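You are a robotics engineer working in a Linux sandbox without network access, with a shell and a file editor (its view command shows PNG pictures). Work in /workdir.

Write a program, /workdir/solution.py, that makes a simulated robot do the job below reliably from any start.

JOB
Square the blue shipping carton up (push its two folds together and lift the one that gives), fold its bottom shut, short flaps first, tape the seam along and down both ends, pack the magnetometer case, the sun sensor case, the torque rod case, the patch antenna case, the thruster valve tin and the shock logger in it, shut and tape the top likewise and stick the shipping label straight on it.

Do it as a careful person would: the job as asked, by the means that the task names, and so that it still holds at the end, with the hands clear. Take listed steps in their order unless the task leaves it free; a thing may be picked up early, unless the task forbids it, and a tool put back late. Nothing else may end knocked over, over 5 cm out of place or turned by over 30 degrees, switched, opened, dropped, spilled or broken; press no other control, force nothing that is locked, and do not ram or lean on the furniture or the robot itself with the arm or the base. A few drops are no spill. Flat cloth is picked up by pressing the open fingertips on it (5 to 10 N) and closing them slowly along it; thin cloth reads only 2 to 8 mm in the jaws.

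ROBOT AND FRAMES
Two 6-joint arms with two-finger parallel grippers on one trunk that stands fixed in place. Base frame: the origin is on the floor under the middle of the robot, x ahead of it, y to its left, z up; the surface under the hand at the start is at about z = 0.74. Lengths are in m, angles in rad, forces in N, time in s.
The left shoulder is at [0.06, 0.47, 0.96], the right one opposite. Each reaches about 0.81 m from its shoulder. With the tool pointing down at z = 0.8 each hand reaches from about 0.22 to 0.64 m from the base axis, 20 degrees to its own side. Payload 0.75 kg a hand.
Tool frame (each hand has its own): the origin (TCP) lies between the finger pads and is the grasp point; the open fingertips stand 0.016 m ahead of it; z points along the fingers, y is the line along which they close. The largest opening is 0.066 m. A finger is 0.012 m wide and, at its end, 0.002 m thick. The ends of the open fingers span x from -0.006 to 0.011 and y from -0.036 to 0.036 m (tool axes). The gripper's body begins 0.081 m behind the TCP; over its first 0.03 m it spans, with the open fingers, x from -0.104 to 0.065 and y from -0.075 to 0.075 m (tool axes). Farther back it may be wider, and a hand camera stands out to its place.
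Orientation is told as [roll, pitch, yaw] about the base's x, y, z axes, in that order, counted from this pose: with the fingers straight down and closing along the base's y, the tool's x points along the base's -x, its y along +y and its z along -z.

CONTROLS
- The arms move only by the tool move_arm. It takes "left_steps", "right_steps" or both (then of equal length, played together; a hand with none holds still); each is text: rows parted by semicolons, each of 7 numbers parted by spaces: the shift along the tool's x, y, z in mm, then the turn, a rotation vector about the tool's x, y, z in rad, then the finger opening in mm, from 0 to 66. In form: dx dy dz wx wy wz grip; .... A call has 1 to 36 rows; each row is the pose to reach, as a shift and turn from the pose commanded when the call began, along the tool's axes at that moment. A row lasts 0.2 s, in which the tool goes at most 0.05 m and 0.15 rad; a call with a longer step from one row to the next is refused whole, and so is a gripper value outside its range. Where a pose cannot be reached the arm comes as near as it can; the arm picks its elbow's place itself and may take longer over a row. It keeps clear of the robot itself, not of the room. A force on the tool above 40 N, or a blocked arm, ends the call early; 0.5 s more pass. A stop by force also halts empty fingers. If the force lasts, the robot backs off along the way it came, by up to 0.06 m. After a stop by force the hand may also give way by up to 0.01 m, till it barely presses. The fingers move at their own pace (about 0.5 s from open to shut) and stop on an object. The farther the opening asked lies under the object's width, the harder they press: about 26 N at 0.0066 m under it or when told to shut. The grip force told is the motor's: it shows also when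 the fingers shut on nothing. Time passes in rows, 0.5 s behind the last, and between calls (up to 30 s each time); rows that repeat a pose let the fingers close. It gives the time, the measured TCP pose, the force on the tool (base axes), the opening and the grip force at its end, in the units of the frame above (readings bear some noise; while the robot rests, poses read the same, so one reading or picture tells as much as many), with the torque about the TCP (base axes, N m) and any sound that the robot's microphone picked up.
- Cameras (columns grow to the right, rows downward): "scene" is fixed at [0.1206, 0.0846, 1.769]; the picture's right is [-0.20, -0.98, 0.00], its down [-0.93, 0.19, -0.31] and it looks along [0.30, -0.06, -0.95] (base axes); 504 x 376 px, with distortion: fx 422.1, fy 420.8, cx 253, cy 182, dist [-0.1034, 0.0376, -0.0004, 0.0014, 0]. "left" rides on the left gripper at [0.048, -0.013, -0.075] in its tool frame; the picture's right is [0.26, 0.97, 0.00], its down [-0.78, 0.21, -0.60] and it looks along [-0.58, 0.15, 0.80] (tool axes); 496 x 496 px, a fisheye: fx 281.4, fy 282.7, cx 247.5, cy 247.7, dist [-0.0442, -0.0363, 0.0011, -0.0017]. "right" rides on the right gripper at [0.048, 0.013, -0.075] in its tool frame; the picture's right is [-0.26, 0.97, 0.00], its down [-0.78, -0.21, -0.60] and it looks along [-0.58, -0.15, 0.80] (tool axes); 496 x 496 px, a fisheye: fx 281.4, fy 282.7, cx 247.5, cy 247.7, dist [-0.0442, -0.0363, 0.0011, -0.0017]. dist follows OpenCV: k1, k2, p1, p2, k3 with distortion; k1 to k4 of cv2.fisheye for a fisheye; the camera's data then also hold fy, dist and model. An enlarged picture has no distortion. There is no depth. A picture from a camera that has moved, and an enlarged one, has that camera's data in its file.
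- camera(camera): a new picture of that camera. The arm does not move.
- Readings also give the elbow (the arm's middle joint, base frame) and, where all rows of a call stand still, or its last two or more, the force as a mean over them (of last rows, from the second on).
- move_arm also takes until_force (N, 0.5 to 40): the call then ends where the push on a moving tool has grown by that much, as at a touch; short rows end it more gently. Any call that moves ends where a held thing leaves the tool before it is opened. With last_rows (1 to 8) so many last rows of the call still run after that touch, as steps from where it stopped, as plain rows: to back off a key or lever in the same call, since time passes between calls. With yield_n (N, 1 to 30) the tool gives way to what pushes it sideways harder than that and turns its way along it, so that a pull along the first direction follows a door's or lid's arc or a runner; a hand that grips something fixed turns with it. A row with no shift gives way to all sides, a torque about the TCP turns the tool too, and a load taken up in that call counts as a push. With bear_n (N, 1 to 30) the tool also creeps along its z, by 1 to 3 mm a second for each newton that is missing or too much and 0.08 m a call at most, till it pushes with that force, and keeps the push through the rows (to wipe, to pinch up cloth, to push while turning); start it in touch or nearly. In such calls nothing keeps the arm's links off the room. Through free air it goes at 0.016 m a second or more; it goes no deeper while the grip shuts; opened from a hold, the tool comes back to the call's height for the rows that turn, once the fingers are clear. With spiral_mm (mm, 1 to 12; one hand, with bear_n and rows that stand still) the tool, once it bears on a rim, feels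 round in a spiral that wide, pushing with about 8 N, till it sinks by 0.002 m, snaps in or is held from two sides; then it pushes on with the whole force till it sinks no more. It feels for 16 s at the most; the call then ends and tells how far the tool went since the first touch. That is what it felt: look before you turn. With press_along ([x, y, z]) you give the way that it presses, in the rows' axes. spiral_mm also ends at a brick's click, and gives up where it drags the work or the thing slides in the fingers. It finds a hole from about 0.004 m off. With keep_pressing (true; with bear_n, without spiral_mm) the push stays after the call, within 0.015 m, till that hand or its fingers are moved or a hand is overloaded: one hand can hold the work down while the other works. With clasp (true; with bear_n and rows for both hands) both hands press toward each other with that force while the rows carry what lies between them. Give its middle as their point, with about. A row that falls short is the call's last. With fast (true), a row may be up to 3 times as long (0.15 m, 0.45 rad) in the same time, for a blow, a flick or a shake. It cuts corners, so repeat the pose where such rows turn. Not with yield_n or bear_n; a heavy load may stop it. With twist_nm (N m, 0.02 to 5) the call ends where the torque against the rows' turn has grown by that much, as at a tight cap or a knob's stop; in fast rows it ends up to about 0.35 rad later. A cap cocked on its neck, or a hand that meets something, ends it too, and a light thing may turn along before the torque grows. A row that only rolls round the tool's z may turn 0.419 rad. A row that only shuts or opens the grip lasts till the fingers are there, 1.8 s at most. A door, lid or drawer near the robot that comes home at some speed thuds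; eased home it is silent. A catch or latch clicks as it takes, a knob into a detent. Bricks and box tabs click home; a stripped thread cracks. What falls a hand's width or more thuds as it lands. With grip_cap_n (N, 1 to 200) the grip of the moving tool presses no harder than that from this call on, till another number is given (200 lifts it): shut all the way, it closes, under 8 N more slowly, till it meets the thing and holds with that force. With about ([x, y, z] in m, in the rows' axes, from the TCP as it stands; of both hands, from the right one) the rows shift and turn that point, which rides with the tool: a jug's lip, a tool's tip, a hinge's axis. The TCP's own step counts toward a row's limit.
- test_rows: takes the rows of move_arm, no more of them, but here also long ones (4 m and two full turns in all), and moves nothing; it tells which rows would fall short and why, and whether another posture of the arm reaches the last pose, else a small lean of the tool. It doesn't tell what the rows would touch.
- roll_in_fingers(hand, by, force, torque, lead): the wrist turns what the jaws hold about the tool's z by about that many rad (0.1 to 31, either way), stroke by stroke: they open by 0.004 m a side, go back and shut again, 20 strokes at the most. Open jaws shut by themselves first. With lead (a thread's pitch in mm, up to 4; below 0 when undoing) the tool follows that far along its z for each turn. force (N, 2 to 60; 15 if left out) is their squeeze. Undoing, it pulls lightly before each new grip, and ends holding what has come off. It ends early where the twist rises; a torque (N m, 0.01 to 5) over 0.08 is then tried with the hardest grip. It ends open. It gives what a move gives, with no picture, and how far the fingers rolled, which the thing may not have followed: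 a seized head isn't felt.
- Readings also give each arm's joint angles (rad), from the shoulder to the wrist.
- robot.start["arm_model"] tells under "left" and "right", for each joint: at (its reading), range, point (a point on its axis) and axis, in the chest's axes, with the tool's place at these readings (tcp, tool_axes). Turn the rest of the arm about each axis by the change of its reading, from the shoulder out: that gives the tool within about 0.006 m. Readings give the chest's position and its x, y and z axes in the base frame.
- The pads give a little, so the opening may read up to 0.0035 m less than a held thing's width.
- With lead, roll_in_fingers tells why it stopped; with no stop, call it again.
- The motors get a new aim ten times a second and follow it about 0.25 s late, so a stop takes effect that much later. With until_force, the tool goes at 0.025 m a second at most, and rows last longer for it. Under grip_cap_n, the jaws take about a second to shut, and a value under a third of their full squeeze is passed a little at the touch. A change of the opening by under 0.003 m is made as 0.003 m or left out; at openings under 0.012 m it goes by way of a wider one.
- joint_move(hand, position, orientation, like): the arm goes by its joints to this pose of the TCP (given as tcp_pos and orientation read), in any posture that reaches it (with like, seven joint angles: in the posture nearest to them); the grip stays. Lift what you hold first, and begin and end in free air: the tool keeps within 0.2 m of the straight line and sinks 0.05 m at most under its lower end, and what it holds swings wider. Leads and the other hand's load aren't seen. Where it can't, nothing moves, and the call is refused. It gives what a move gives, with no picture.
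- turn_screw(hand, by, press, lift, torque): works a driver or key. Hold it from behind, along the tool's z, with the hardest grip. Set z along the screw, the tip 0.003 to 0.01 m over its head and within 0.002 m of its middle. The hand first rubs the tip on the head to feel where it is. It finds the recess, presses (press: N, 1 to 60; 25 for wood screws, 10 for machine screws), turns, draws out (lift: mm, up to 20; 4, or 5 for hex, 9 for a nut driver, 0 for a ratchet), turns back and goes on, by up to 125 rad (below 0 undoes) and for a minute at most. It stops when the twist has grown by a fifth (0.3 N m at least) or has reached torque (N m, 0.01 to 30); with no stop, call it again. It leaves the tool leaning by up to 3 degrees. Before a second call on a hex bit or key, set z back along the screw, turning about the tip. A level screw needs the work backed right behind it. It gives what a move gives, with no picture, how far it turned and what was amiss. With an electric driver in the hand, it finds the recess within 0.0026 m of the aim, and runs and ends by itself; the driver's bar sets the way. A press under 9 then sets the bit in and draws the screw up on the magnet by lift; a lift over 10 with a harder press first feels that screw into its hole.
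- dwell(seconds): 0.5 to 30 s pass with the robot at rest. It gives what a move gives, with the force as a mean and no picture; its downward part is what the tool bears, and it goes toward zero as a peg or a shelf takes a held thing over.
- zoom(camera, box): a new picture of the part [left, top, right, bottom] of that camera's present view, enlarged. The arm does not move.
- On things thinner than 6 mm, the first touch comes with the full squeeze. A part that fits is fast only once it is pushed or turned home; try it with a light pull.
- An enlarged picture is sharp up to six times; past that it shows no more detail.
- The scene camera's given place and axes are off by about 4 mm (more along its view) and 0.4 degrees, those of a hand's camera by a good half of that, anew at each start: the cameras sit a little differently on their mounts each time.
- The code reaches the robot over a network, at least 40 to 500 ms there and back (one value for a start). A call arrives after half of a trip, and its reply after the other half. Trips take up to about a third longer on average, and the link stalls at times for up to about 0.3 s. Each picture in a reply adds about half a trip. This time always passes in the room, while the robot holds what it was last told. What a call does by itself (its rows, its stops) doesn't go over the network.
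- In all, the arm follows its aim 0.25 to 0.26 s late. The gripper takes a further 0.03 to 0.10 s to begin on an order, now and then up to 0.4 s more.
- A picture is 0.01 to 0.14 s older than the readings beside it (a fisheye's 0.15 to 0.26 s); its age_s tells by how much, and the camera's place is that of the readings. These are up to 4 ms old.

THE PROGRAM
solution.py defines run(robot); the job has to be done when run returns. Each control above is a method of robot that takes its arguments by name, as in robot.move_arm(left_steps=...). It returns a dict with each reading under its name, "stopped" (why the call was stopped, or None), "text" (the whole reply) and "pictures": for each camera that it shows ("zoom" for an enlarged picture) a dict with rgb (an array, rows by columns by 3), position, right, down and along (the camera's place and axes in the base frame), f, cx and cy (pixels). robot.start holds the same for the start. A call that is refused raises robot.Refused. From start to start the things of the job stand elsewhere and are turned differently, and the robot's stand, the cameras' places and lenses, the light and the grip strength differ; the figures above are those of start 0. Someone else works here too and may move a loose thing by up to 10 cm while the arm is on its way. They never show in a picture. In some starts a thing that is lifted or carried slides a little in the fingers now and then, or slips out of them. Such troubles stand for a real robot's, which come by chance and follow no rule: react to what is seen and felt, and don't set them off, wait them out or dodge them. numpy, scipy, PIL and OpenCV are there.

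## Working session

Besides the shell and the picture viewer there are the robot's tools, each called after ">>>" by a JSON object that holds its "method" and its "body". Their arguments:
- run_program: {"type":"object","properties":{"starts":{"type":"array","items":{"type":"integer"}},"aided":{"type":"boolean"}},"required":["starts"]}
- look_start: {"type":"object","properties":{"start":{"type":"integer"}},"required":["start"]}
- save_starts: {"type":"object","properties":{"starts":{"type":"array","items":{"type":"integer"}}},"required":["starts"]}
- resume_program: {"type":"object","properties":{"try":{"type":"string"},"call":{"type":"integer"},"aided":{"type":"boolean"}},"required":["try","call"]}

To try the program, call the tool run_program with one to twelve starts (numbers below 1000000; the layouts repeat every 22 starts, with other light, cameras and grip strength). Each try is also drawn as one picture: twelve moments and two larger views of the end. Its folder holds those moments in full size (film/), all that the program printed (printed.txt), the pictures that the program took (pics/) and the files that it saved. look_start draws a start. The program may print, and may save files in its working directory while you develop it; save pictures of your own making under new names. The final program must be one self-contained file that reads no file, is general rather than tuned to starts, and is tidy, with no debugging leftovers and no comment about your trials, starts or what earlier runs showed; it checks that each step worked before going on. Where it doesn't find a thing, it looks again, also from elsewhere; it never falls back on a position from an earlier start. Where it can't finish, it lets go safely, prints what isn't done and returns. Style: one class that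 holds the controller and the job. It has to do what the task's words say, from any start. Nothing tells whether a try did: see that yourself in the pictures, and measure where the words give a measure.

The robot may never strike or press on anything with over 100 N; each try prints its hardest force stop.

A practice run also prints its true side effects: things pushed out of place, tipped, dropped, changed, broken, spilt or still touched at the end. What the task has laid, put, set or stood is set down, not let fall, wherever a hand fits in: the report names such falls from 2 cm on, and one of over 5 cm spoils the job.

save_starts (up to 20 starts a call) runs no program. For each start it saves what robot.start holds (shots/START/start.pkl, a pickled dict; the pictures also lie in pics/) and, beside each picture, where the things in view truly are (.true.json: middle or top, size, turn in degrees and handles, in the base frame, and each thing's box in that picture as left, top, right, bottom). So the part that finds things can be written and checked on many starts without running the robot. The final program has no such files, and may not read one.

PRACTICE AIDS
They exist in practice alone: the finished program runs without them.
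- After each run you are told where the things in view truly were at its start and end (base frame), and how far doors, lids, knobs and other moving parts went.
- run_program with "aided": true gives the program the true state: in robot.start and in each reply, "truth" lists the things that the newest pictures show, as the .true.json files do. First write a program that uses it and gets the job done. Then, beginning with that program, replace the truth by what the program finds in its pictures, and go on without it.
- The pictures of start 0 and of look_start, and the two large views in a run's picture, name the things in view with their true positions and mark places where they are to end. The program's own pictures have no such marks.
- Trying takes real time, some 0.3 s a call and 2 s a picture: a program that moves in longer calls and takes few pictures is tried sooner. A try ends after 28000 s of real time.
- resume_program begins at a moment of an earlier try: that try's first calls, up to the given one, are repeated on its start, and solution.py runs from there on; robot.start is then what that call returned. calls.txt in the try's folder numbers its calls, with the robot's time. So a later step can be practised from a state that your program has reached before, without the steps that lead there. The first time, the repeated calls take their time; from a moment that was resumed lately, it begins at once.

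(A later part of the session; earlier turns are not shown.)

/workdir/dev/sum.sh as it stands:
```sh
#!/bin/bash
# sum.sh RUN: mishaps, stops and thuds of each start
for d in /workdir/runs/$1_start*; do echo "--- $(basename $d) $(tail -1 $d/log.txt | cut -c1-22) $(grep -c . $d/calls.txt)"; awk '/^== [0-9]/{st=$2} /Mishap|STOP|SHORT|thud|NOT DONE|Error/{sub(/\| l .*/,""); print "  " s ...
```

>>> {"method": "run_program", "body": {"starts": [23,24,26,27,29,30,32,34], "aided": true}}

```text
start 23: the program ran to its end; ended at 1527 s after 548 calls; force stops 0; side effects: none; picture: runs/102_start23/film.png
truly, at the start (base frame, m): blue shipping carton middle [0.402, -0.063, 0.742], turned -87.0 degrees; magnetometer case middle [0.589, 0.076, 0.754], turned 91.0 degrees; blue shipping carton inside top [0.357, -0.066, 0.828], turned -87.0 degrees; sun sensor case middle [0.314, 0.209, 0.753], turned -7.0 degrees; torque rod case middle [0.447, 0.349, 0.754], turned 2.0 degrees; patch antenna case middle [0.415, 0.176, 0.751], turned 110.0 degrees; thruster valve tin middle [0.501, 0.227, 0.756], turned -138.0 degrees; shock logger middle [0.319, 0.351, 0.75], turned 152.0 degrees; shipping label middle [0.68, -0.469, 0.815], turned -72.0 degrees; blue shipping carton front bottom flap middle [0.308, -0.069, 0.742], turned to 0.0 degrees (shut 90.0, open 0.0); blue shipping carton left bottom flap middle [0.31, -0.034, 0.749], turned to 0.0 degrees (shut 90.0, open 0.0); blue shipping carton back bottom flap middle [0.318, -0.238, 0.752], turned to 0.0 degrees (shut 90.0, open 0.0); blue shipping carton left wall middle [0.4, -0.028, 0.749], turned to 2.0 degrees (shut 90.0, open 0.0); blue shipping carton back wall middle [0.412, -0.233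, 0.752], turned to 178.0 degrees (shut 90.0, open 0.0); blue shipping carton front top flap middle [0.496, -0.058, 0.742], turned to 0.0 degrees (shut 90.0, open 0.0); blue shipping carton left top flap middle [0.49, -0.023, 0.749], turned to 0.0 degrees (shut 90.0, open 0.0)
truly, at the end (base frame, m): blue shipping carton middle [0.389, -0.022, 0.792], turned -29.0 degrees; magnetometer case middle [0.426, -0.101, 0.761], turned 149.0 degrees; blue shipping carton inside top [0.347, -0.098, 0.748], turned -29.0 degrees; sun sensor case middle [0.36, -0.058, 0.758], turned 151.0 degrees; torque rod case middle [0.383, -0.156, 0.761], turned 156.0 degrees; patch antenna case middle [0.295, -0.025, 0.758], turned 66.0 degrees; thruster valve tin middle [0.316, -0.123, 0.761], turned -80.0 degrees; shock logger middle [0.263, -0.086, 0.757], turned 145.0 degrees; shipping label middle [0.327, -0.129, 0.845], turned 60.0 degrees; red tape gun middle [0.433, -0.494, 0.769], turned 21.0 degrees
truly, parts that move: blue shipping carton front bottom flap turns from 90 (shut) to 0 (open) degrees: 0 at the start, 0 to 90.3 on the way, 90 at the end; blue shipping carton left bottom flap turns from 90 (shut) to 0 (open) degrees: 0 at the start, 0 to 149.6 on the way, 89.7 at the end; blue shipping carton back bottom flap turns from 90 (shut) to 0 (open) degrees: 0 at the start, -0.2 to 90.3 on the way, 90 at the end; blue shipping carton left wall turns from 90 (shut) to 0 (open) degrees: 2 at the start, 2 to 92.1 on the way, 91 at the end; blue shipping carton back wall turns from 90 (shut) to 0 (open) degrees: 178 at the start, 45 to 178 on the way, 89 at the end; blue shipping carton front top flap turns from 90 (shut) to 0 (open) degrees: 0 at the start, 0 to 90.3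 on the way, 90.2 at the end; blue shipping carton left top flap turns from 90 (shut) to 0 (open) degrees: 0 at the start, 0 to 143.6 on the way, 89.9 at the end; blue shipping carton back top flap turns from 90 (shut) to 0 (open) degrees: 0 at the start, -0.6 to 90.3 on the way, 89.9 at the end

start 24: the program ran to its end; ended at 1322 s after 508 calls; force stops 0; side effects: none; picture: runs/102_start24/film.png
truly, at the start (base frame, m): magnetometer case middle [0.372, 0.307, 0.754], turned 64.0 degrees; blue shipping carton inside top [0.374, 0.083, 0.828], turned -103.0 degrees; sun sensor case middle [0.615, 0.26, 0.753], turned -177.0 degrees; torque rod case middle [0.668, 0.43, 0.754], turned -19.0 degrees; patch antenna case middle [0.534, 0.288, 0.751], turned 175.0 degrees; thruster valve tin middle [0.454, 0.323, 0.756], turned -95.0 degrees; shock logger middle [0.411, 0.509, 0.75], turned -163.0 degrees; shipping label middle [0.696, -0.345, 0.815], turned -66.0 degrees; blue shipping carton back bottom flap middle [0.288, -0.072, 0.752], turned to 0.0 degrees (shut 90.0, open 0.0); blue shipping carton back wall middle [0.38, -0.093, 0.752], turned to 178.0 degrees (shut 90.0, open 0.0); blue shipping carton front bottom flap middle [0.326, 0.094, 0.742], turned to 0.0 degrees (shut 90.0, open 0.0); blue shipping carton left bottom flap middle [0.338, 0.127, 0.749], turned to 0.0 degrees (shut 90.0, open 0.0); blue shipping carton left wall middle [0.426, 0.107, 0.749], turned to 2.0 degrees (shut 90.0, open 0.0); blue shipping carton back top flap middle [0.471, -0.114, 0.752], turned to 0.0 degrees (shut 90.0, open 0.0); blue shipping carton front top flap middle [0.509, 0.052, 0.742], turned to 0.0 degrees (shut 90.0, open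 0.0); blue shipping carton left top flap middle [0.513, 0.087, 0.749], turned to 0.0 degrees (shut 90.0, open 0.0)
truly, at the end (base frame, m): blue shipping carton middle [0.391, -0.019, 0.792], turned -29.0 degrees; magnetometer case middle [0.43, -0.098, 0.761], turned 147.0 degrees; blue shipping carton inside top [0.35, -0.096, 0.748], turned -29.0 degrees; sun sensor case middle [0.364, -0.054, 0.758], turned 152.0 degrees; torque rod case middle [0.389, -0.155, 0.761], turned -26.0 degrees; patch antenna case middle [0.295, -0.021, 0.758], turned -114.0 degrees; thruster valve tin middle [0.317, -0.12, 0.761], turned -36.0 degrees; shock logger middle [0.263, -0.083, 0.757], turned 145.0 degrees; shipping label middle [0.33, -0.125, 0.845], turned 61.0 degrees
truly, parts that move: blue shipping carton back bottom flap turns from 90 (shut) to 0 (open) degrees: 0 at the start, -0.8 to 90.3 on the way, 90 at the end; blue shipping carton back wall turns from 90 (shut) to 0 (open) degrees: 178 at the start, 45 to 178 on the way, 89.1 at the end; blue shipping carton front bottom flap turns from 90 (shut) to 0 (open) degrees: 0 at the start, 0 to 90.3 on the way, 90 at the end; blue shipping carton left bottom flap turns from 90 (shut) to 0 (open) degrees: 0 at the start, 0 to 149.8 on the way, 89.7 at the end; blue shipping carton left wall turns from 90 (shut) to 0 (open) degrees: 2 at the start, 2 to 92.1 on the way, 90.9 at the end; blue shipping carton back top flap turns from 90 (shut) to 0 (open) degrees: 0 at the start, -1.8 to 90.3 on the way, 90 at the end; blue shipping carton front top flap turns from 90 (shut) to 0 (open) degrees: 0 at the start, -0.8 to 90.3 on the way, 90.2 at the end; blue shipping carton left top flap turns from 90 (shut) to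 0 (open) degrees: 0 at the start, 0 to 143.6 on the way, 89.9 at the end

start 26: the program ran to its end; ended at 1504 s after 527 calls; force stops 0; side effects: none; picture: runs/102_start26/film.png
truly, at the start (base frame, m): blue shipping carton middle [0.355, 0.014, 0.742], turned -77.0 degrees; magnetometer case middle [0.452, 0.347, 0.754], turned 130.0 degrees; blue shipping carton inside top [0.311, 0.004, 0.828], turned -77.0 degrees; sun sensor case middle [0.295, 0.361, 0.753], turned -83.0 degrees; torque rod case middle [0.651, 0.192, 0.754], turned -94.0 degrees; patch antenna case middle [0.435, 0.251, 0.751], turned -99.0 degrees; thruster valve tin middle [0.584, 0.302, 0.756], turned -6.0 degrees; shock logger middle [0.366, 0.467, 0.75], turned 113.0 degrees; shipping label middle [0.728, -0.359, 0.815], turned -74.0 degrees; blue shipping carton left bottom flap middle [0.259, 0.028, 0.749], turned to 0.0 degrees (shut 90.0, open 0.0); blue shipping carton front bottom flap middle [0.263, -0.007, 0.742], turned to 0.0 degrees (shut 90.0, open 0.0); blue shipping carton left wall middle [0.347, 0.048, 0.749], turned to 2.0 degrees (shut 90.0, open 0.0); blue shipping carton back bottom flap middle [0.301, -0.173, 0.752], turned to 0.0 degrees (shut 90.0, open 0.0); blue shipping carton left top flap middle [0.435, 0.068, 0.749], turned to 0.0 degrees (shut 90.0, open 0.0); blue shipping carton back wall middle [0.393, -0.152, 0.752], turned to 178.0 degrees (shut 90.0, open 0.0); blue shipping carton front top flap middle [0.446, 0.035, 0.742], turned to 0.0 degrees (shut 90.0, open 0.0)
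truly, at the end (base frame, m): blue shipping carton middle [0.398, -0.03, 0.792], turned -22.0 degrees; magnetometer case middle [0.445, -0.104, 0.761], turned 155.0 degrees; sun sensor case middle [0.376, -0.072, 0.758], turned 158.0 degrees; torque rod case middle [0.41, -0.164, 0.761], turned -17.0 degrees; patch antenna case middle [0.304, -0.042, 0.758], turned 73.0 degrees; thruster valve tin middle [0.339, -0.141, 0.759], turned 56.0 degrees; shock logger middle [0.275, -0.107, 0.757], turned -28.0 degrees; shipping label middle [0.346, -0.149, 0.846], turned 69.0 degrees
truly, parts that move: blue shipping carton left bottom flap turns from 90 (shut) to 0 (open) degrees: 0 at the start, 0 to 149.1 on the way, 89.7 at the end; blue shipping carton front bottom flap turns from 90 (shut) to 0 (open) degrees: 0 at the start, 0 to 90.3 on the way, 90 at the end; blue shipping carton left wall turns from 90 (shut) to 0 (open) degrees: 2 at the start, 2 to 92.1 on the way, 90.7 at the end; blue shipping carton back bottom flap turns from 90 (shut) to 0 (open) degrees: 0 at the start, -0.3 to 90.3 on the way, 90 at the end; blue shipping carton left top flap turns from 90 (shut) to 0 (open) degrees: 0 at the start, 0 to 143.6 on the way, 89.9 at the end; blue shipping carton back wall turns from 90 (shut) to 0 (open) degrees: 178 at the start, 45 to 178 on the way, 89.3 at the end; blue shipping carton front top flap turns from 90 (shut) to 0 (open) degrees: 0 at the start, 0 to 90.3 on the way, 90.2 at the end; blue shipping carton back top flap turns from 90 (shut) to 0 (open) degrees: 0 at the start, -0.8 to 90.3 on the way, 90 at the end

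start 27: the program ran to its end; ended at 1310 s after 512 calls; force stops 0; side effects: none; picture: runs/102_start27/film.png
truly, at the start (base frame, m): blue shipping carton middle [0.358, 0.023, 0.742], turned -89.0 degrees; magnetometer case middle [0.479, 0.206, 0.754], turned -82.0 degrees; blue shipping carton inside top [0.314, 0.022, 0.828], turned -89.0 degrees; sun sensor case middle [0.447, 0.359, 0.753], turned 106.0 degrees; torque rod case middle [0.589, 0.176, 0.754], turned -20.0 degrees; patch antenna case middle [0.486, 0.456, 0.751], turned 139.0 degrees; thruster valve tin middle [0.39, 0.237, 0.756], turned 4.0 degrees; shock logger middle [0.347, 0.336, 0.75], turned 145.0 degrees; shipping label middle [0.727, -0.324, 0.815], turned -91.0 degrees; blue shipping carton front bottom flap middle [0.264, 0.021, 0.742], turned to 0.0 degrees (shut 90.0, open 0.0); blue shipping carton left bottom flap middle [0.268, 0.056, 0.749], turned to 0.0 degrees (shut 90.0, open 0.0); blue shipping carton back bottom flap middle [0.268, -0.149, 0.752], turned to 0.0 degrees (shut 90.0, open 0.0); blue shipping carton left wall middle [0.357, 0.058, 0.749], turned to 2.0 degrees (shut 90.0, open 0.0); blue shipping carton back wall middle [0.362, -0.147, 0.752], turned to 178.0 degrees (shut 90.0, open 0.0); blue shipping carton left top flap middle [0.447, 0.06, 0.749], turned to 0.0 degrees (shut 90.0, open 0.0); blue shipping carton front top flap middle [0.452, 0.025, 0.742], turned to 0.0 degrees (shut 90.0, open 0.0)
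truly, at the end (base frame, m): blue shipping carton middle [0.387, -0.036, 0.792], turned -26.0 degrees; magnetometer case middle [0.433, -0.116, 0.761], turned -30.0 degrees; sun sensor case middle [0.361, -0.078, 0.758], turned -26.0 degrees; torque rod case middle [0.385, -0.172, 0.761], turned -26.0 degrees; patch antenna case middle [0.292, -0.041, 0.758], turned 69.0 degrees; thruster valve tin middle [0.317, -0.139, 0.761], turned -66.0 degrees; shock logger middle [0.263, -0.105, 0.757], turned 148.0 degrees; shipping label middle [0.326, -0.147, 0.846], turned 63.0 degrees
truly, parts that move: blue shipping carton front bottom flap turns from 90 (shut) to 0 (open) degrees: 0 at the start, -0.2 to 90.3 on the way, 90 at the end; blue shipping carton left bottom flap turns from 90 (shut) to 0 (open) degrees: 0 at the start, 0 to 148.2 on the way, 89.7 at the end; blue shipping carton back bottom flap turns from 90 (shut) to 0 (open) degrees: 0 at the start, -0.5 to 90.3 on the way, 90 at the end; blue shipping carton left wall turns from 90 (shut) to 0 (open) degrees: 2 at the start, 2 to 92.1 on the way, 91.1 at the end; blue shipping carton back wall turns from 90 (shut) to 0 (open) degrees: 178 at the start, 45 to 178 on the way, 88.9 at the end; blue shipping carton left top flap turns from 90 (shut) to 0 (open) degrees: 0 at the start, 0 to 143.6 on the way, 89.9 at the end; blue shipping carton front top flap turns from 90 (shut) to 0 (open) degrees: 0 at the start, 0 to 90.3 on the way, 90.2 at the end; blue shipping carton back top flap turns from 90 (shut) to 0 (open) degrees: 0 at the start, -0.9 to 90.3 on the way, 90 at the end

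start 29: the program ran to its end; ended at 1417 s after 545 calls; force stops 1, the hardest at 42 N; side effects: none; picture: runs/102_start29/film.png
truly, at the start (base frame, m): blue shipping carton middle [0.379, 0.074, 0.742], turned -55.0 degrees; magnetometer case middle [0.307, 0.267, 0.754], turned -166.0 degrees; blue shipping carton inside top [0.342, 0.048, 0.828], turned -55.0 degrees; sun sensor case middle [0.552, 0.356, 0.753], turned 92.0 degrees; torque rod case middle [0.553, 0.222, 0.754], turned 79.0 degrees; patch antenna case middle [0.644, 0.179, 0.751], turned -129.0 degrees; thruster valve tin middle [0.355, 0.476, 0.756], turned 112.0 degrees; shock logger middle [0.287, 0.362, 0.75], turned 60.0 degrees; shipping label middle [0.67, -0.312, 0.815], turned -101.0 degrees; blue shipping carton left bottom flap middle [0.285, 0.051, 0.749], turned to 0.0 degrees (shut 90.0, open 0.0); blue shipping carton front bottom flap middle [0.301, 0.02, 0.742], turned to 0.0 degrees (shut 90.0, open 0.0); blue shipping carton left wall middle [0.359, 0.103, 0.749], turned to 2.0 degrees (shut 90.0, open 0.0); blue shipping carton back bottom flap middle [0.398, -0.119, 0.752], turned to 0.0 degrees (shut 90.0, open 0.0); blue shipping carton back wall middle [0.475, -0.066, 0.752], turned to 178.0 degrees (shut 90.0, open 0.0); blue shipping carton left top flap middle [0.433, 0.154, 0.749], turned to 0.0 degrees (shut 90.0, open 0.0); blue shipping carton front top flap middle [0.456, 0.127, 0.742], turned to 0.0 degrees (shut 90.0, open 0.0)
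truly, at the end (base frame, m): blue shipping carton middle [0.386, -0.026, 0.792], turned -24.0 degrees; magnetometer case middle [0.429, -0.104, 0.761], turned -28.0 degrees; blue shipping carton inside top [0.35, -0.105, 0.748], turned -24.0 degrees; sun sensor case middle [0.359, -0.067, 0.758], turned -24.0 degrees; torque rod case middle [0.391, -0.162, 0.761], turned 161.0 degrees; thruster valve tin middle [0.321, -0.134, 0.761], turned 175.0 degrees; shock logger middle [0.263, -0.101, 0.757], turned -22.0 degrees; shipping label middle [0.326, -0.138, 0.845], turned 66.0 degrees
truly, parts that move: blue shipping carton left bottom flap turns from 90 (shut) to 0 (open) degrees: 0 at the start, 0 to 150.4 on the way, 89.7 at the end; blue shipping carton front bottom flap turns from 90 (shut) to 0 (open) degrees: 0 at the start, 0 to 90.3 on the way, 90 at the end; blue shipping carton left wall turns from 90 (shut) to 0 (open) degrees: 2 at the start, 2 to 96.9 on the way, 90.7 at the end; blue shipping carton back bottom flap turns from 90 (shut) to 0 (open) degrees: 0 at the start, -1 to 90.3 on the way, 90 at the end; blue shipping carton back wall turns from 90 (shut) to 0 (open) degrees: 178 at the start, 45 to 178 on the way, 89.3 at the end; blue shipping carton left top flap turns from 90 (shut) to 0 (open) degrees: 0 at the start, 0 to 143.6 on the way, 89.9 at the end; blue shipping carton front top flap turns from 90 (shut) to 0 (open) degrees: 0 at the start, -1.3 to 90.3 on the way, 90.2 at the end; blue shipping carton back top flap turns from 90 (shut) to 0 (open) degrees: 0 at the start, 0 to 90.3 on the way, 90 at the end

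start 30: the program ran to its end; ended at 1448 s after 578 calls; force stops 0; side effects: none; picture: runs/102_start30/film.png
truly, at the start (base frame, m): blue shipping carton middle [0.396, -0.042, 0.742], turned -89.0 degrees; magnetometer case middle [0.553, 0.166, 0.754], turned 115.0 degrees; blue shipping carton inside top [0.351, -0.043, 0.828], turned -89.0 degrees; sun sensor case middle [0.293, 0.323, 0.753], turned 84.0 degrees; torque rod case middle [0.381, 0.163, 0.754], turned 129.0 degrees; patch antenna case middle [0.48, 0.294, 0.751], turned 128.0 degrees; thruster valve tin middle [0.367, 0.385, 0.756], turned -117.0 degrees; shock logger middle [0.284, 0.191, 0.75], turned 113.0 degrees; shipping label middle [0.678, -0.42, 0.815], turned -109.0 degrees; blue shipping carton left bottom flap middle [0.305, -0.008, 0.749], turned to 0.0 degrees (shut 90.0, open 0.0); blue shipping carton front bottom flap middle [0.302, -0.043, 0.742], turned to 0.0 degrees (shut 90.0, open 0.0); blue shipping carton back bottom flap middle [0.304, -0.213, 0.752], turned to 0.0 degrees (shut 90.0, open 0.0); blue shipping carton left wall middle [0.395, -0.007, 0.749], turned to 2.0 degrees (shut 90.0, open 0.0); blue shipping carton back wall middle [0.398, -0.212, 0.752], turned to 178.0 degrees (shut 90.0, open 0.0); blue shipping carton left top flap middle [0.485, -0.006, 0.749], turned to 0.0 degrees (shut 90.0, open 0.0); blue shipping carton front top flap middle [0.49, -0.041, 0.742], turned to 0.0 degrees (shut 90.0, open 0.0)
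truly, at the end (base frame, m): blue shipping carton middle [0.403, -0.03, 0.792], turned -29.0 degrees; magnetometer case middle [0.442, -0.108, 0.761], turned -32.0 degrees; blue shipping carton inside top [0.361, -0.106, 0.748], turned -29.0 degrees; sun sensor case middle [0.376, -0.067, 0.758], turned -28.0 degrees; torque rod case middle [0.397, -0.162, 0.761], turned 157.0 degrees; patch antenna case middle [0.31, -0.032, 0.758], turned 67.0 degrees; thruster valve tin middle [0.329, -0.131, 0.761], turned -62.0 degrees; shock logger middle [0.274, -0.096, 0.757], turned -31.0 degrees; shipping label middle [0.338, -0.135, 0.845], turned 60.0 degrees; red tape gun middle [0.389, -0.442, 0.769], turned 23.0 degrees
truly, parts that move: blue shipping carton left bottom flap turns from 90 (shut) to 0 (open) degrees: 0 at the start, 0 to 151.3 on the way, 89.7 at the end; blue shipping carton front bottom flap turns from 90 (shut) to 0 (open) degrees: 0 at the start, -0.6 to 90.3 on the way, 90 at the end; blue shipping carton back bottom flap turns from 90 (shut) to 0 (open) degrees: 0 at the start, -0.7 to 90.4 on the way, 90 at the end; blue shipping carton left wall turns from 90 (shut) to 0 (open) degrees: 2 at the start, 2 to 101.6 on the way, 90.8 at the end; blue shipping carton back wall turns from 90 (shut) to 0 (open) degrees: 178 at the start, 45 to 178 on the way, 89.2 at the end; blue shipping carton left top flap turns from 90 (shut) to 0 (open) degrees: 0 at the start, 0 to 143.6 on the way, 89.9 at the end; blue shipping carton front top flap turns from 90 (shut) to 0 (open) degrees: 0 at the start, -0.1 to 90.3 on the way, 90.2 at the end; blue shipping carton back top flap turns from 90 (shut) to 0 (open) degrees: 0 at the start, -1.3 to 90.3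 on the way, 90 at the end

start 32: the program ran to its end; ended at 1702 s after 751 calls; force stops 32, the hardest at 59 N; side effects: none; picture: runs/102_start32/film.png
truly, at the start (base frame, m): blue shipping carton middle [0.355, -0.074, 0.742], turned -84.0 degrees; magnetometer case middle [0.652, -0.114, 0.754], turned -83.0 degrees; blue shipping carton inside top [0.311, -0.079, 0.828], turned -84.0 degrees; sun sensor case middle [0.372, 0.159, 0.753], turned -116.0 degrees; torque rod case middle [0.545, 0.074, 0.754], turned -58.0 degrees; patch antenna case middle [0.473, 0.323, 0.751], turned 87.0 degrees; thruster valve tin middle [0.65, 0.142, 0.756], turned 45.0 degrees; shock logger middle [0.539, 0.188, 0.75], turned -88.0 degrees; shipping label middle [0.681, -0.489, 0.815], turned -106.0 degrees; blue shipping carton back wall middle [0.374, -0.243, 0.752], turned to 178.0 degrees (shut 90.0, open 0.0); blue shipping carton back top flap middle [0.467, -0.233, 0.752], turned to 0.0 degrees (shut 90.0, open 0.0); blue shipping carton front top flap middle [0.449, -0.064, 0.742], turned to 0.0 degrees (shut 90.0, open 0.0); blue shipping carton left wall middle [0.352, -0.039, 0.749], turned to 2.0 degrees (shut 90.0, open 0.0); blue shipping carton left top flap middle [0.441, -0.03, 0.749], turned to 0.0 degrees (shut 90.0, open 0.0); blue shipping carton back bottom flap middle [0.28, -0.253, 0.752], turned to 0.0 degrees (shut 90.0, open 0.0); blue shipping carton front bottom flap middle [0.262, -0.084, 0.742], turned to 0.0 degrees (shut 90.0, open 0.0)
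truly, at the end (base frame, m): blue shipping carton middle [0.352, 0.215, 0.892], turned -111.0 degrees; blue shipping carton inside top [0.425, 0.178, 0.945], turned -111.0 degrees; sun sensor case middle [0.444, 0.363, 0.753], turned -81.0 degrees; torque rod case middle [0.429, 0.311, 0.754], turned 1.0 degrees; patch antenna case middle [0.406, 0.136, 0.751], turned 124.0 degrees; thruster valve tin middle [0.276, 0.108, 0.756], turned 42.0 degrees; shock logger middle [0.311, 0.11, 0.758], turned -94.0 degrees; shipping label middle [0.681, -0.489, 0.815], turned -106.0 degrees; red tape gun middle [0.437, -0.487, 0.769], turned 15.0 degrees
truly, parts that move: blue shipping carton back wall turns from 90 (shut) to 0 (open) degrees: 178 at the start, 45 to 178 on the way, 89.6 at the end; blue shipping carton back top flap turns from 90 (shut) to 0 (open) degrees: 0 at the start, -0.5 to 2.4 on the way, 1 at the end; blue shipping carton front top flap turns from 90 (shut) to 0 (open) degrees: 0 at the start, -3.3 to 2.7 on the way, -2.8 at the end; blue shipping carton left wall turns from 90 (shut) to 0 (open) degrees: 2 at the start, 2 to 114.3 on the way, 90.4 at the end; blue shipping carton left top flap turns from 90 (shut) to 0 (open) degrees: 0 at the start, 0 to 14.2 on the way, 1.2 at the end; blue shipping carton back bottom flap turns from 90 (shut) to 0 (open) degrees: 0 at the start, -0.8 to 90.3 on the way, 89.7 at the end; blue shipping carton front bottom flap turns from 90 (shut) to 0 (open) degrees: 0 at the start, -0.7 to 90.3 on the way, 90.1 at the end; blue shipping carton left bottom flap turns from 90 (shut) to 0 (open) degrees: 0 at the start, 0 to 148.7 on the way, 89.9 at the end
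NOT DONE shut and tape the top

start 34: the program ran to its end; ended at 1336 s after 513 calls; force stops 0; side effects: none; picture: runs/102_start34/film.png
truly, at the start (base frame, m): blue shipping carton middle [0.42, 0.055, 0.742], turned -90.0 degrees; magnetometer case middle [0.663, 0.275, 0.754], turned -92.0 degrees; blue shipping carton inside top [0.375, 0.055, 0.828], turned -90.0 degrees; sun sensor case middle [0.514, 0.262, 0.753], turned -75.0 degrees; torque rod case middle [0.603, 0.081, 0.754], turned 78.0 degrees; patch antenna case middle [0.407, 0.405, 0.751], turned 53.0 degrees; thruster valve tin middle [0.539, 0.415, 0.756], turned -114.0 degrees; shock logger middle [0.29, 0.425, 0.75], turned 98.0 degrees; shipping label middle [0.685, -0.35, 0.815], turned -90.0 degrees; blue shipping carton front bottom flap middle [0.326, 0.055, 0.742], turned to 0.0 degrees (shut 90.0, open 0.0); blue shipping carton left bottom flap middle [0.33, 0.09, 0.749], turned to 0.0 degrees (shut 90.0, open 0.0); blue shipping carton back bottom flap middle [0.326, -0.115, 0.752], turned to 0.0 degrees (shut 90.0, open 0.0); blue shipping carton left wall middle [0.42, 0.09, 0.749], turned to 2.0 degrees (shut 90.0, open 0.0); blue shipping carton back wall middle [0.42, -0.115, 0.752], turned to 178.0 degrees (shut 90.0, open 0.0); blue shipping carton left top flap middle [0.51, 0.09, 0.749], turned to 0.0 degrees (shut 90.0, open 0.0); blue shipping carton front top flap middle [0.514, 0.055, 0.742], turned to 0.0 degrees (shut 90.0, open 0.0)
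truly, at the end (base frame, m): blue shipping carton middle [0.387, -0.027, 0.792], turned -29.0 degrees; magnetometer case middle [0.429, -0.098, 0.761], turned -31.0 degrees; blue shipping carton inside top [0.344, -0.103, 0.748], turned -29.0 degrees; sun sensor case middle [0.37, -0.054, 0.756], turned 149.0 degrees; torque rod case middle [0.383, -0.163, 0.761], turned 154.0 degrees; patch antenna case middle [0.295, -0.028, 0.758], turned -23.0 degrees; thruster valve tin middle [0.314, -0.125, 0.761], turned -56.0 degrees; shock logger middle [0.263, -0.088, 0.757], turned -34.0 degrees; shipping label middle [0.318, -0.133, 0.845], turned 61.0 degrees
truly, parts that move: blue shipping carton front bottom flap turns from 90 (shut) to 0 (open) degrees: 0 at the start, 0 to 90.3 on the way, 90 at the end; blue shipping carton left bottom flap turns from 90 (shut) to 0 (open) degrees: 0 at the start, 0 to 149.9 on the way, 89.7 at the end; blue shipping carton back bottom flap turns from 90 (shut) to 0 (open) degrees: 0 at the start, -0.8 to 90.3 on the way, 90 at the end; blue shipping carton left wall turns from 90 (shut) to 0 (open) degrees: 2 at the start, 2 to 92.1 on the way, 90.9 at the end; blue shipping carton back wall turns from 90 (shut) to 0 (open) degrees: 178 at the start, 45 to 178 on the way, 89.1 at the end; blue shipping carton left top flap turns from 90 (shut) to 0 (open) degrees: 0 at the start, 0 to 143.6 on the way, 89.9 at the end; blue shipping carton front top flap turns from 90 (shut) to 0 (open) degrees: 0 at the start, -2.6 to 90.3 on the way, 90.2 at the end; blue shipping carton back top flap turns from 90 (shut) to 0 (open) degrees: 0 at the start, -0.6 to 90.3 on the way, 90 at the end
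```

```bash
/workdir/dev/sum.sh 102 | cut -c1-150 | awk '{k=$0; sub(/\[[0-9]+\] t=[0-9]+/,"",k); sub(/row [0-9]+/,"",k); if(k!=p) print; p=k}' | head -70
```

```text
--- 102_start23 [548] t=1526 end | l [ 548
--- 102_start24 [508] t=1322 end | l [ 508
--- 102_start26 [527] t=1504 end | l [ 527
--- 102_start27 [512] t=1310 end | l [ 512
  5:       <112 thud>
--- 102_start29 [545] t=1417 end | l [ 545
  8: [297] t=778 STOP stopped in row 4 (left hand): the force on the tool passed its limit at 42 N (the readings are from  
  8: Mishap: the magnetometer case isn't between the fingers.
--- 102_start30 [578] t=1448 end | l [ 578
--- 102_start32 [751] t=1702 end | l [ 751
  8: [441] t=1203 STOP stopped in row 11 (right hand): the force on the tool passed its limit at 44 N (the readings are fro 
  8: [444] t=1208 STOP stopped in row 13 (right hand): the force on the tool passed its limit at 46 N (the readings are fro 
  8: [448] t=1214 STOP stopped in row 6 (right hand): the force on the tool passed its limit at 59 N (the readings are from 
  9: [462] t=1245 STOP stopped in row 11 (left hand): the force on the tool passed its limit at 40 N (the readings are from 
  9: [465] t=1250 STOP stopped in row 15 (left hand): the force on the tool passed its limit at 43 N (the readings are from 
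  9: [469] t=1256 STOP stopped in row 7 (left hand): the force on the tool passed its limit at 52 N (the readings are from  
  10: [484] t=1284 STOP stopped in row 16 (left hand): the force on the tool passed its limit at 40 N (the readings are from 
  10: [487] t=1290 STOP stopped in row 18 (left hand): the force on the tool passed its limit at 42 N (the readings are from 
  10: [491] t=1297 STOP stopped in row 9 (left hand): the force on the tool passed its limit at 40 N (the readings are from  
  11: [507] t=1329 STOP stopped in row 19 (left hand): the force on the tool passed its limit at 44 N (the readings are from 
  11: [510] t=1334 STOP stopped in row 14 (left hand): the force on the tool passed its limit at 46 N (the readings are from 
  11: [514] t=1339 STOP stopped in row 5 (left hand): the force on the tool passed its limit at 45 N (the readings are from  
  12: [529] t=1370 STOP stopped in row 11 (left hand): the force on the tool passed its limit at 41 N (the readings are from 
  12: [532] t=1375 STOP stopped in row 14 (left hand): the force on the tool passed its limit at 42 N (the readings are from 
  12: [536] t=1381 STOP stopped in row 7 (left hand): the force on the tool passed its limit at 40 N (the readings are from  
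  13: [554] t=1415 STOP stopped in row 21 (left hand): the force on the tool passed its limit at 43 N (the readings are from 
  13: [557] t=1420 STOP stopped in row 12 (left hand): the force on the tool passed its limit at 40 N (the readings are from 
  13: [561] t=1425 STOP stopped in row 5 (left hand): the force on the tool passed its limit at 42 N (the readings are from  
  14: [607] t=1472 STOP stopped in row 9 (right hand): the force on the tool passed its limit at 40 N (the readings are from 
  14: [610] t=1475 STOP stopped in row 5 (right hand): the force on the tool passed its limit at 42 N (the readings are from 
  14: [614] t=1481 STOP stopped in row 5 (left hand): the force on the tool passed its limit at 40 N (the readings are from  
  14: Mishap: the left hand was stopped on its way.
  14:       <617 thud>
  14: [643] t=1524 STOP stopped in row 9 (left hand): the force on the tool passed its limit at 43 N (the readings are from  
  14: [646] t=1527 STOP stopped in row 4 (left hand): the force on the tool passed its limit at 45 N (the readings are from  
  14: [650] t=1533 STOP stopped in row 5 (left hand): the force on the tool passed its limit at 40 N (the readings are from  
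  14: Mishap: the left hand was stopped on its way.
  14:       <653 thud, thud, thud>
  14:       <654 thud>
  14: [676] t=1574 STOP stopped in row 10 (left hand): the force on the tool passed its limit at 40 N (the readings are from 
  14: [679] t=1578 STOP stopped in row 5 (left hand): the force on the tool passed its limit at 44 N (the readings are from  
  14:       <683 thud>
  14: [683] t=1584 STOP stopped in row 5 (left hand): the force on the tool passed its limit at 40 N (the readings are from  
  14: Mishap: the left hand was stopped on its way.
  14: [709] t=1629 STOP stopped in row 11 (left hand): the force on the tool passed its limit at 41 N (the readings are from 
  14: [712] t=1633 STOP stopped in row 5 (left hand): the force on the tool passed its limit at 45 N (the readings are from  
  14:       <716 thud>
  14: [735] t=1673 STOP stopped in row 11 (left hand): the force on the tool passed its limit at 40 N (the readings are from 
  14: [738] t=1676 STOP stopped in row 5 (left hand): the force on the tool passed its limit at 43 N (the readings are from  
  14: [742] t=1682 STOP stopped in row 7 (right hand): the arm was blocked (hand on something outside); the commanded pose i 
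  14: Mishap: the left hand was stopped on its way.
  14: NOT DONE shut and tape the top
  14: [746] t=1688 STOP stopped in row 4 (left hand): the force on the tool passed its limit at 40 N (the readings are from  
  14: Mishap: the left hand was stopped on its way.
--- 102_start34 [513] t=1336 end | l [ 513
```

View /workdir/runs/102_start32/film.png

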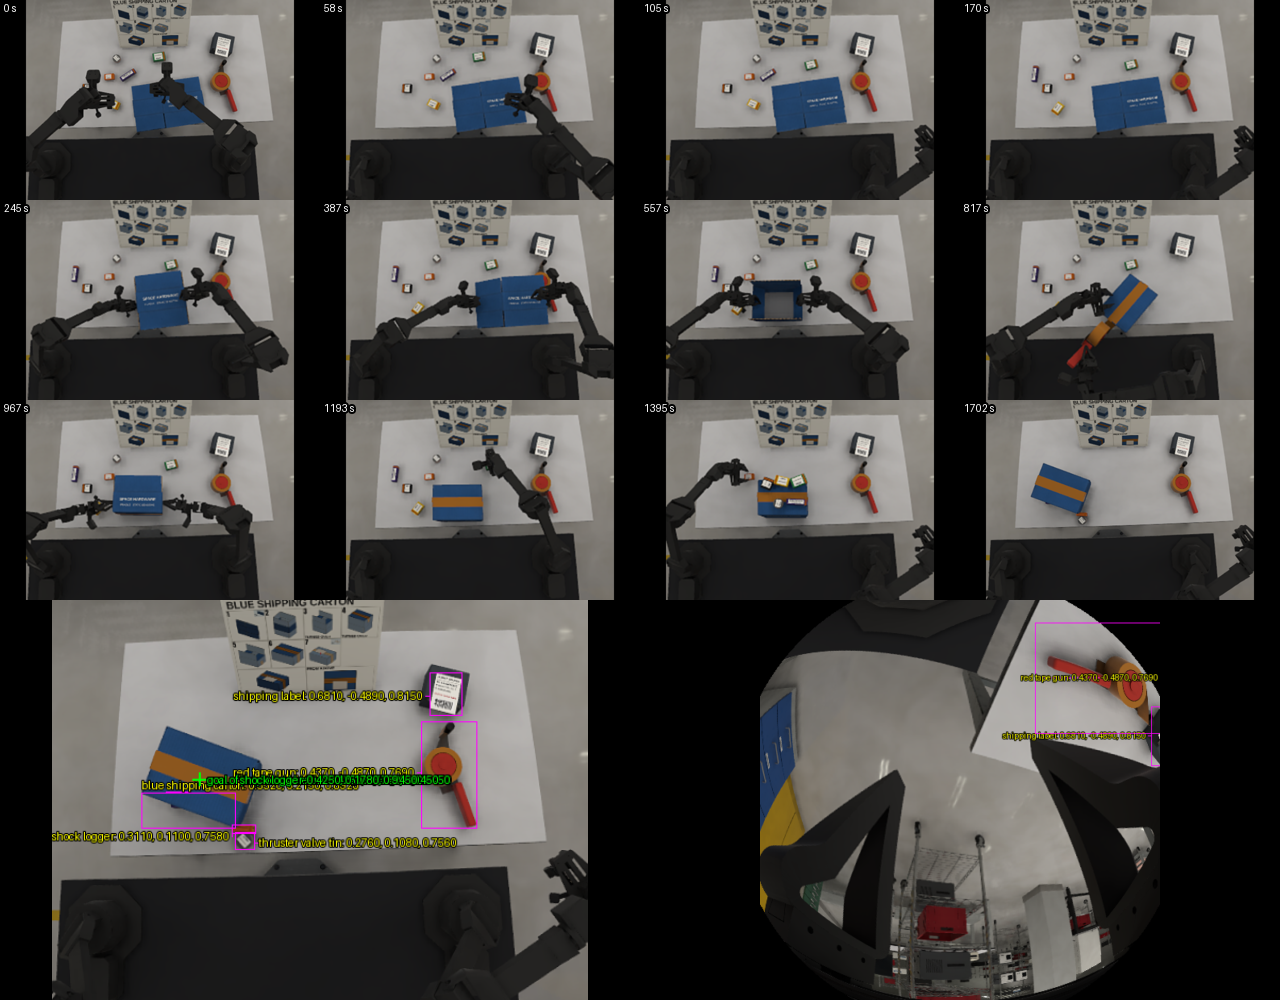

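```bash
cd /workdir/runs/102_start32; awk '/^== 7/{p=1} /^== 8/{p=0} p' log.txt | grep -v "fit \(magn\|sun\|torq\|patch\|thru\|shock\|tape\)" | cut -c1-190 | head -90
```

```text
== 7 turn the carton over
  easiest take the magnetometer case ['T', 0.05, -12] {'r': (0.87, [0.4, 0.8, 1.1, 0.2, 1.0, -1.5])}
  easiest take the sun sensor case ['T', 0.045, 0] {'l': (1.0, [-0.6, 0.2, 2.0, 0.0, 0.9, 0.0])}
  easiest take the torque rod case ['T', 0.028, 0] {'l': (1.0, [-0.1, 0.7, 1.3, 0.0, 1.2, -0.1])}
  easiest take the patch antenna case ['T', 0.055, 0] {'l': (1.0, [-0.4, 0.4, 1.7, 0.0, 1.0, -0.3])}
  easiest take the thruster valve tin ['T', 0.048, -36] {'l': (0.72, [-0.5, 0.7, 1.4, -0.0, 0.4, 0.0])}
  easiest take the shock logger ['T', 0.036, 0] {'l': (0.83, [-0.5, 0.9, 0.9, 0.0, 1.3, -2.1])}
  easiest hold the carton T {'l': (0.97, [-0.8, 0.3, 1.9, -1.5, 0.6, -1.2])}
  easiest hold the carton T {'r': (0.97, [-0.0, 0.2, 2.2, -2.1, -1.2, 0.9])}
  [338] fit carton left 0.83 [ 0.35  -0.141  0.876] 137.1 [88.  0.  0.  1.  0.] [-0.4  0.5 -0.4  2.4  1.5  0.3]
  [340] fit carton right 0.97 [ 0.35  -0.142  0.876] 137.0 [88.  1.  0.  0.  0.] [ 0.9  0.1 -0.3 -2.4 -0.6  3.6]
[341] t=906 mv | l [ 0.322 -0.011  0.902] e[1 0 1] F[-3  6  1] g60.0 | r [ 0.379 -0.273  0.9  ] e[-1 -1  0] F[1 0 4] g60.0
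[342] t=907 mv | l [ 0.321 -0.017  0.898] e[0 0 2] F[-6 10  4] g60.4 | r [ 0.381 -0.27   0.896] e[ 2 -4  0] F[ 1 -5  3] g60.2
[344] t=915 mv | l [0.423 0.109 0.897] e[2 3 1] F[-7  5  0] g60.2 | r [ 0.28  -0.106  0.895] e[ 0 -1 -1] F[-1 -7  0] g60.0
[345] t=916 mv | l [0.423 0.109 0.897] e[2 3 1] F[-3  2  1] g60.0 | r [ 0.28  -0.106  0.895] e[ 0  0 -1] F[-1 -5  1] g60.0
[347] t=920 mv | l [0.443 0.129 0.919] e[0 0 2] F[-10   4   0] g60.0 | r [ 0.258 -0.126  0.913] e[-1  0 -3] F[ 3  5 -2] g60.0
  [350] fit carton scene 0.85 [ 0.35  -0.001  0.876] 88.1 [88.  1.  0.  0.  0.] 
  easiest hold the carton T {'l': (0.98, [-0.3, 0.6, 2.0, 1.4, -1.3, -0.5])}
  easiest hold the carton T {'r': (0.98, [0.3, 0.6, 2.1, -1.3, -1.3, 0.4])}
  [356] fit carton left 0.93 [ 0.348 -0.     0.876] 89.0 [88.  1. -0.  2.  0.] [-0.3  0.7 -0.5  2.4  1.9  0.3]
  [358] fit carton right 0.99 [ 0.348 -0.001  0.876] 88.8 [88.  1. -0.  2. -1.] [ 1.   0.1 -0.2 -2.5 -0.6  3.8]
[359] t=956 mv | l [0.396 0.13  0.877] e[0 0 1] F[-4  2  2] g60.0 | r [ 0.391 -0.133  0.877] e[1 0 1] F[-3 -2  3] g60.0
[360] t=958 mv | l [0.399 0.124 0.877] e[10 10  0] F[-4 21  5] g60.2 | r [ 0.391 -0.127  0.876] e[ 6 -9 -1] F[ -6 -22   5] g60.2
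[362] t=967 mv | l [0.355 0.126 0.882] e[10  9  1] F[-3 19  5] g60.2 | r [ 0.353 -0.125  0.876] e[ 7 -8 -5] F[ -4 -18   1] g60.0
[363] t=969 mv | l [0.357 0.126 0.878] e[11  9  3] F[-3 21  5] g60.2 | r [ 0.353 -0.125  0.873] e[ 7 -8 -2] F[ -6 -20   5] g59.6
[365] t=972 mv | l [0.351 0.16  0.877] e[-1  0  0] F[ 3 -2 -6] g60.0 | r [ 0.347 -0.16   0.872] e[-1  0 -1] F[ 3  2 -5] g60.0
  [368] fit carton scene 0.67 [ 0.356 -0.002  0.828] 87.5 [89.  0.  1.  1.  1.] 
  [368] fit carton scene 0.30 [ 0.35  -0.002  0.876] 87.4 [90.  0.  0.  0. -0.] 
  [368] fit carton scene 0.65 [ 0.356 -0.002  0.828] 87.6 [89.  0.  1.  1.  1.] 
  [368] fit carton scene 0.31 [ 0.35  -0.002  0.876] 87.4 [90.  0.  0.  0.  0.] 
  [368] fit carton scene 0.67 [ 0.356 -0.002  0.828] 87.4 [89.  0.  1.  1.  1.] 
  [368] fit carton scene 0.30 [ 0.35  -0.002  0.876] 87.4 [90.  0.  0.  0. -0.] 
  [369] fit carton scene 0.91 [ 0.356 -0.002  0.828] 87.5 [89.  0.  2.  0.  0.] 
  [368] fit carton scene 0.65 [ 0.356 -0.002  0.828] 87.5 [89.  0.  2.  0.  0.] 
  [370] fit carton scene 0.68 [0.401 0.001 0.876] 87.7 [86. -0.  0.  0.  0.] 
  [368] fit carton scene 0.74 [0.401 0.    0.876] 87.7 [86.  0.  0.  0.  0.] 
  [371] fit carton scene 0.93 [ 0.356 -0.002  0.829] 87.5 [89.  0.  1.  0. -0.] 
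  [368] fit carton scene 0.64 [ 0.356 -0.002  0.829] 87.5 [89.  0.  2.  0.  0.] 
  [372] fit carton scene 0.70 [0.401 0.001 0.876] 87.7 [86. -0.  0.  0.  0.] 
  [368] fit carton scene 0.72 [0.401 0.001 0.876] 87.7 [87.  0.  0.  0.  0.] 
  [373] fit carton scene 0.90 [ 0.356 -0.002  0.828] 87.5 [89.  0.  2.  0.  0.] 
  [368] fit carton scene 0.65 [ 0.356 -0.002  0.828] 87.5 [89.  0.  2.  0.  0.] 
  [374] fit carton scene 0.68 [0.401 0.001 0.876] 87.7 [87. -0.  0.  0.  0.] 
  [368] fit carton scene 0.72 [0.401 0.001 0.876] 87.7 [87.  0.  0.  0.  0.] 
  easiest hold the carton T {'l': (0.98, [-0.2, 0.7, 1.8, 1.5, -1.3, -0.6])}
  easiest hold the carton T {'r': (0.98, [0.3, 0.6, 2.0, -1.4, -1.3, 0.5])}
  [380] fit carton left 0.38 [ 0.398 -0.001  0.876] 87.9 [87.  0.  0.  0.  0.] [-0.3  0.5 -0.6  2.2  1.7  0.3]
  [382] fit carton right 0.57 [ 0.401 -0.006  0.876] 88.7 [86.  0.  0. -1. -0.] [ 1.   0.1 -0.3 -2.3 -0.7  3.8]
[383] t=1017 mv | l [0.449 0.125 0.877] e[0 0 1] F[-5  2  3] g60.0 | r [ 0.444 -0.139  0.877] e[ 1 -1  0] F[-5 -2  2] g60.0
[384] t=1019 mv | l [0.449 0.117 0.878] e[ 8 10  0] F[-5 16  2] g60.0 | r [ 0.444 -0.13   0.877] e[ 8 -9 -1] F[ -5 -15   3] g60.0
[386] t=1028 mv | l [0.353 0.123 0.886] e[7 5 5] F[-6 17 11] g58.8 | r [ 0.351 -0.122  0.886] e[ 6 -5  5] F[ -6 -17  12] g58.4
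[387] t=1030 mv | l [0.353 0.123 0.885] e[ 7  5 10] F[-8 19 16] g57.6 | r [ 0.352 -0.122  0.885] e[ 6 -5 10] F[ -9 -19  17] g57.4
[389] t=1033 mv | l [0.347 0.157 0.884] e[-1  0 -1] F[ 4 -2 -5] g60.0 | r [ 0.347 -0.156  0.884] e[ 0  0 -1] F[ 3  2 -6] g60.0
  [392] fit carton scene 0.52 [ 0.362 -0.001  0.828] 85.3 [91.  0.  1.  2.  1.] 
  [392] fit carton scene 0.77 [ 0.401 -0.006  0.876] 87.9 [90.  1.  0.  0.  0.] 
  [392] fit carton scene 0.62 [ 0.366 -0.001  0.828] 87.4 [92.  0.  1.  1.  0.] 
  [392] fit carton scene 0.73 [ 0.401 -0.005  0.876] 87.7 [91.  1.  0.  0.  0.] 
  [392] fit carton scene 0.53 [ 0.393 -0.003  0.828] 87.7 [92.  0.  0.  0.  0.] 
  [392] fit carton scene 0.76 [ 0.401 -0.005  0.876] 87.8 [91.  1.  0.  0.  0.] 
  easiest hold the carton T {'l': (0.98, [-0.3, 0.7, 1.8, 1.5, -1.3, -0.6])}
  easiest hold the carton T {'r': (0.98, [0.2, 0.6, 2.0, -1.4, -1.3, 0.5])}
  [398] fit carton left 0.82 [ 0.397 -0.002  0.876] 86.1 [91.  1.  1. -1.  0.] [-0.3  0.7 -0.6  2.1  1.9  0.3]
  [400] fit carton right 0.76 [ 0.4   -0.003  0.876] 87.5 [91.  0.  2. -2.  1.] [ 1.1  0.1 -0.2 -2.2 -0.8  3.8]
[401] t=1073 mv | l [0.452 0.126 0.877] e[1 0 1] F[-5  2  3] g60.0 | r [ 0.44  -0.137  0.877] e[1 0 1] F[-5 -2  2] g60.0
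[402] t=1074 mv | l [0.448 0.114 0.877] e[5 6 0] F[-5  8  3] g60.0 | r [ 0.439 -0.125  0.877] e[ 6 -6 -1] F[-4 -8  3] g60.0
[404] t=1084 mv | l [0.349 0.119 0.881] e[ 3  2 -1] F[-3  6  3] g60.0 | r [ 0.349 -0.119  0.883] e[ 3 -2  1] F[-3 -6  4] g60.0
[405] t=1086 mv | l [0.348 0.119 0.874] e[ 2  2 -2] F[-3  6  3] g60.0 | r [ 0.349 -0.119  0.877] e[ 3 -1  1] F[-2 -6  3] g60.0
[407] t=1089 mv | l [0.342 0.153 0.872] e[-1  0 -1] F[ 3 -2 -5] g60.0 | r [ 0.344 -0.153  0.875] e[-1  0 -1] F[ 4  2 -5] g60.0
  [410] fit carton scene 0.83 [ 0.354 -0.003  0.828] 90.2 [90.  0. -0. -0.  0.] 
  easiest hold the carton T {'l': (0.24, [-0.3, 0.7, 2.0, 1.4, -1.5, -2.0])}
  easiest hold the carton T {'r': (0.97, [0.3, 0.7, 2.0, -1.5, -1.5, 2.0])}
  [418] fit carton left 0.81 [ 0.354 -0.002  0.828] 90.6 [90.  0. -0. -0. -0.] [-0.3  0.5 -0.5  2.1  1.5  0.3]
  [420] fit carton right 0.74 [ 0.355 -0.     0.828] 90.3 [90. -0.  0.  0. -0.] [ 0.9  0.2 -0.2 -2.8 -0.3  3.7]
[421] t=1149 mv | l [0.386 0.132 0.874] e[1 0 1] F[-4  3  3] g60.0 | r [ 0.388 -0.132  0.875] e[ 1 -1  1] F[-4 -2  2] g60.0
[422] t=1150 mv | l [0.387 0.127 0.874] e[ 8 10 -1] F[-8 20  6] g59.6 | r [ 0.391 -0.127  0.877] e[ 11 -10   2] F[ -4 -19   5] g60.4/2
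[424] t=1160 mv | l [0.311 0.126 0.828] e[ 9  8 -3] F[ 0 20  3] g59.6 | r [ 0.303 -0.125  0.826] e[ 1 -7 -5] F[ -5 -20   3] g60.2
[425] t=1162 mv | l [0.312 0.126 0.827] e[10  8  2] F[-2 25 10] g59.6 | r [ 0.303 -0.126  0.822] e[ 1 -7 -3] F[ -5 -27   6] g60.2
[427] t=1165 mv | l [0.311 0.161 0.831] e[-1  0 -1] F[ 3 -1 -5] g60.0 | r [ 0.303 -0.16   0.826] e[-1  0  0] F[ 2  1 -6] g60.0
  [430] fit carton scene 0.86 [ 0.355 -0.001  0.792] 88.4 [92.  0.  0.  0.  0.] 
 truth ([0.268, 0.0, 0.876], -92.0, 90) bw=88 btf=1 ftf=0 lw=92 ltf=2 bbf=90 fbf=90 lbf=90 rw=92 rbf=90 rtf=3
checkpoint s7 call 430
NOTE 0.36,-0.00,88 
```

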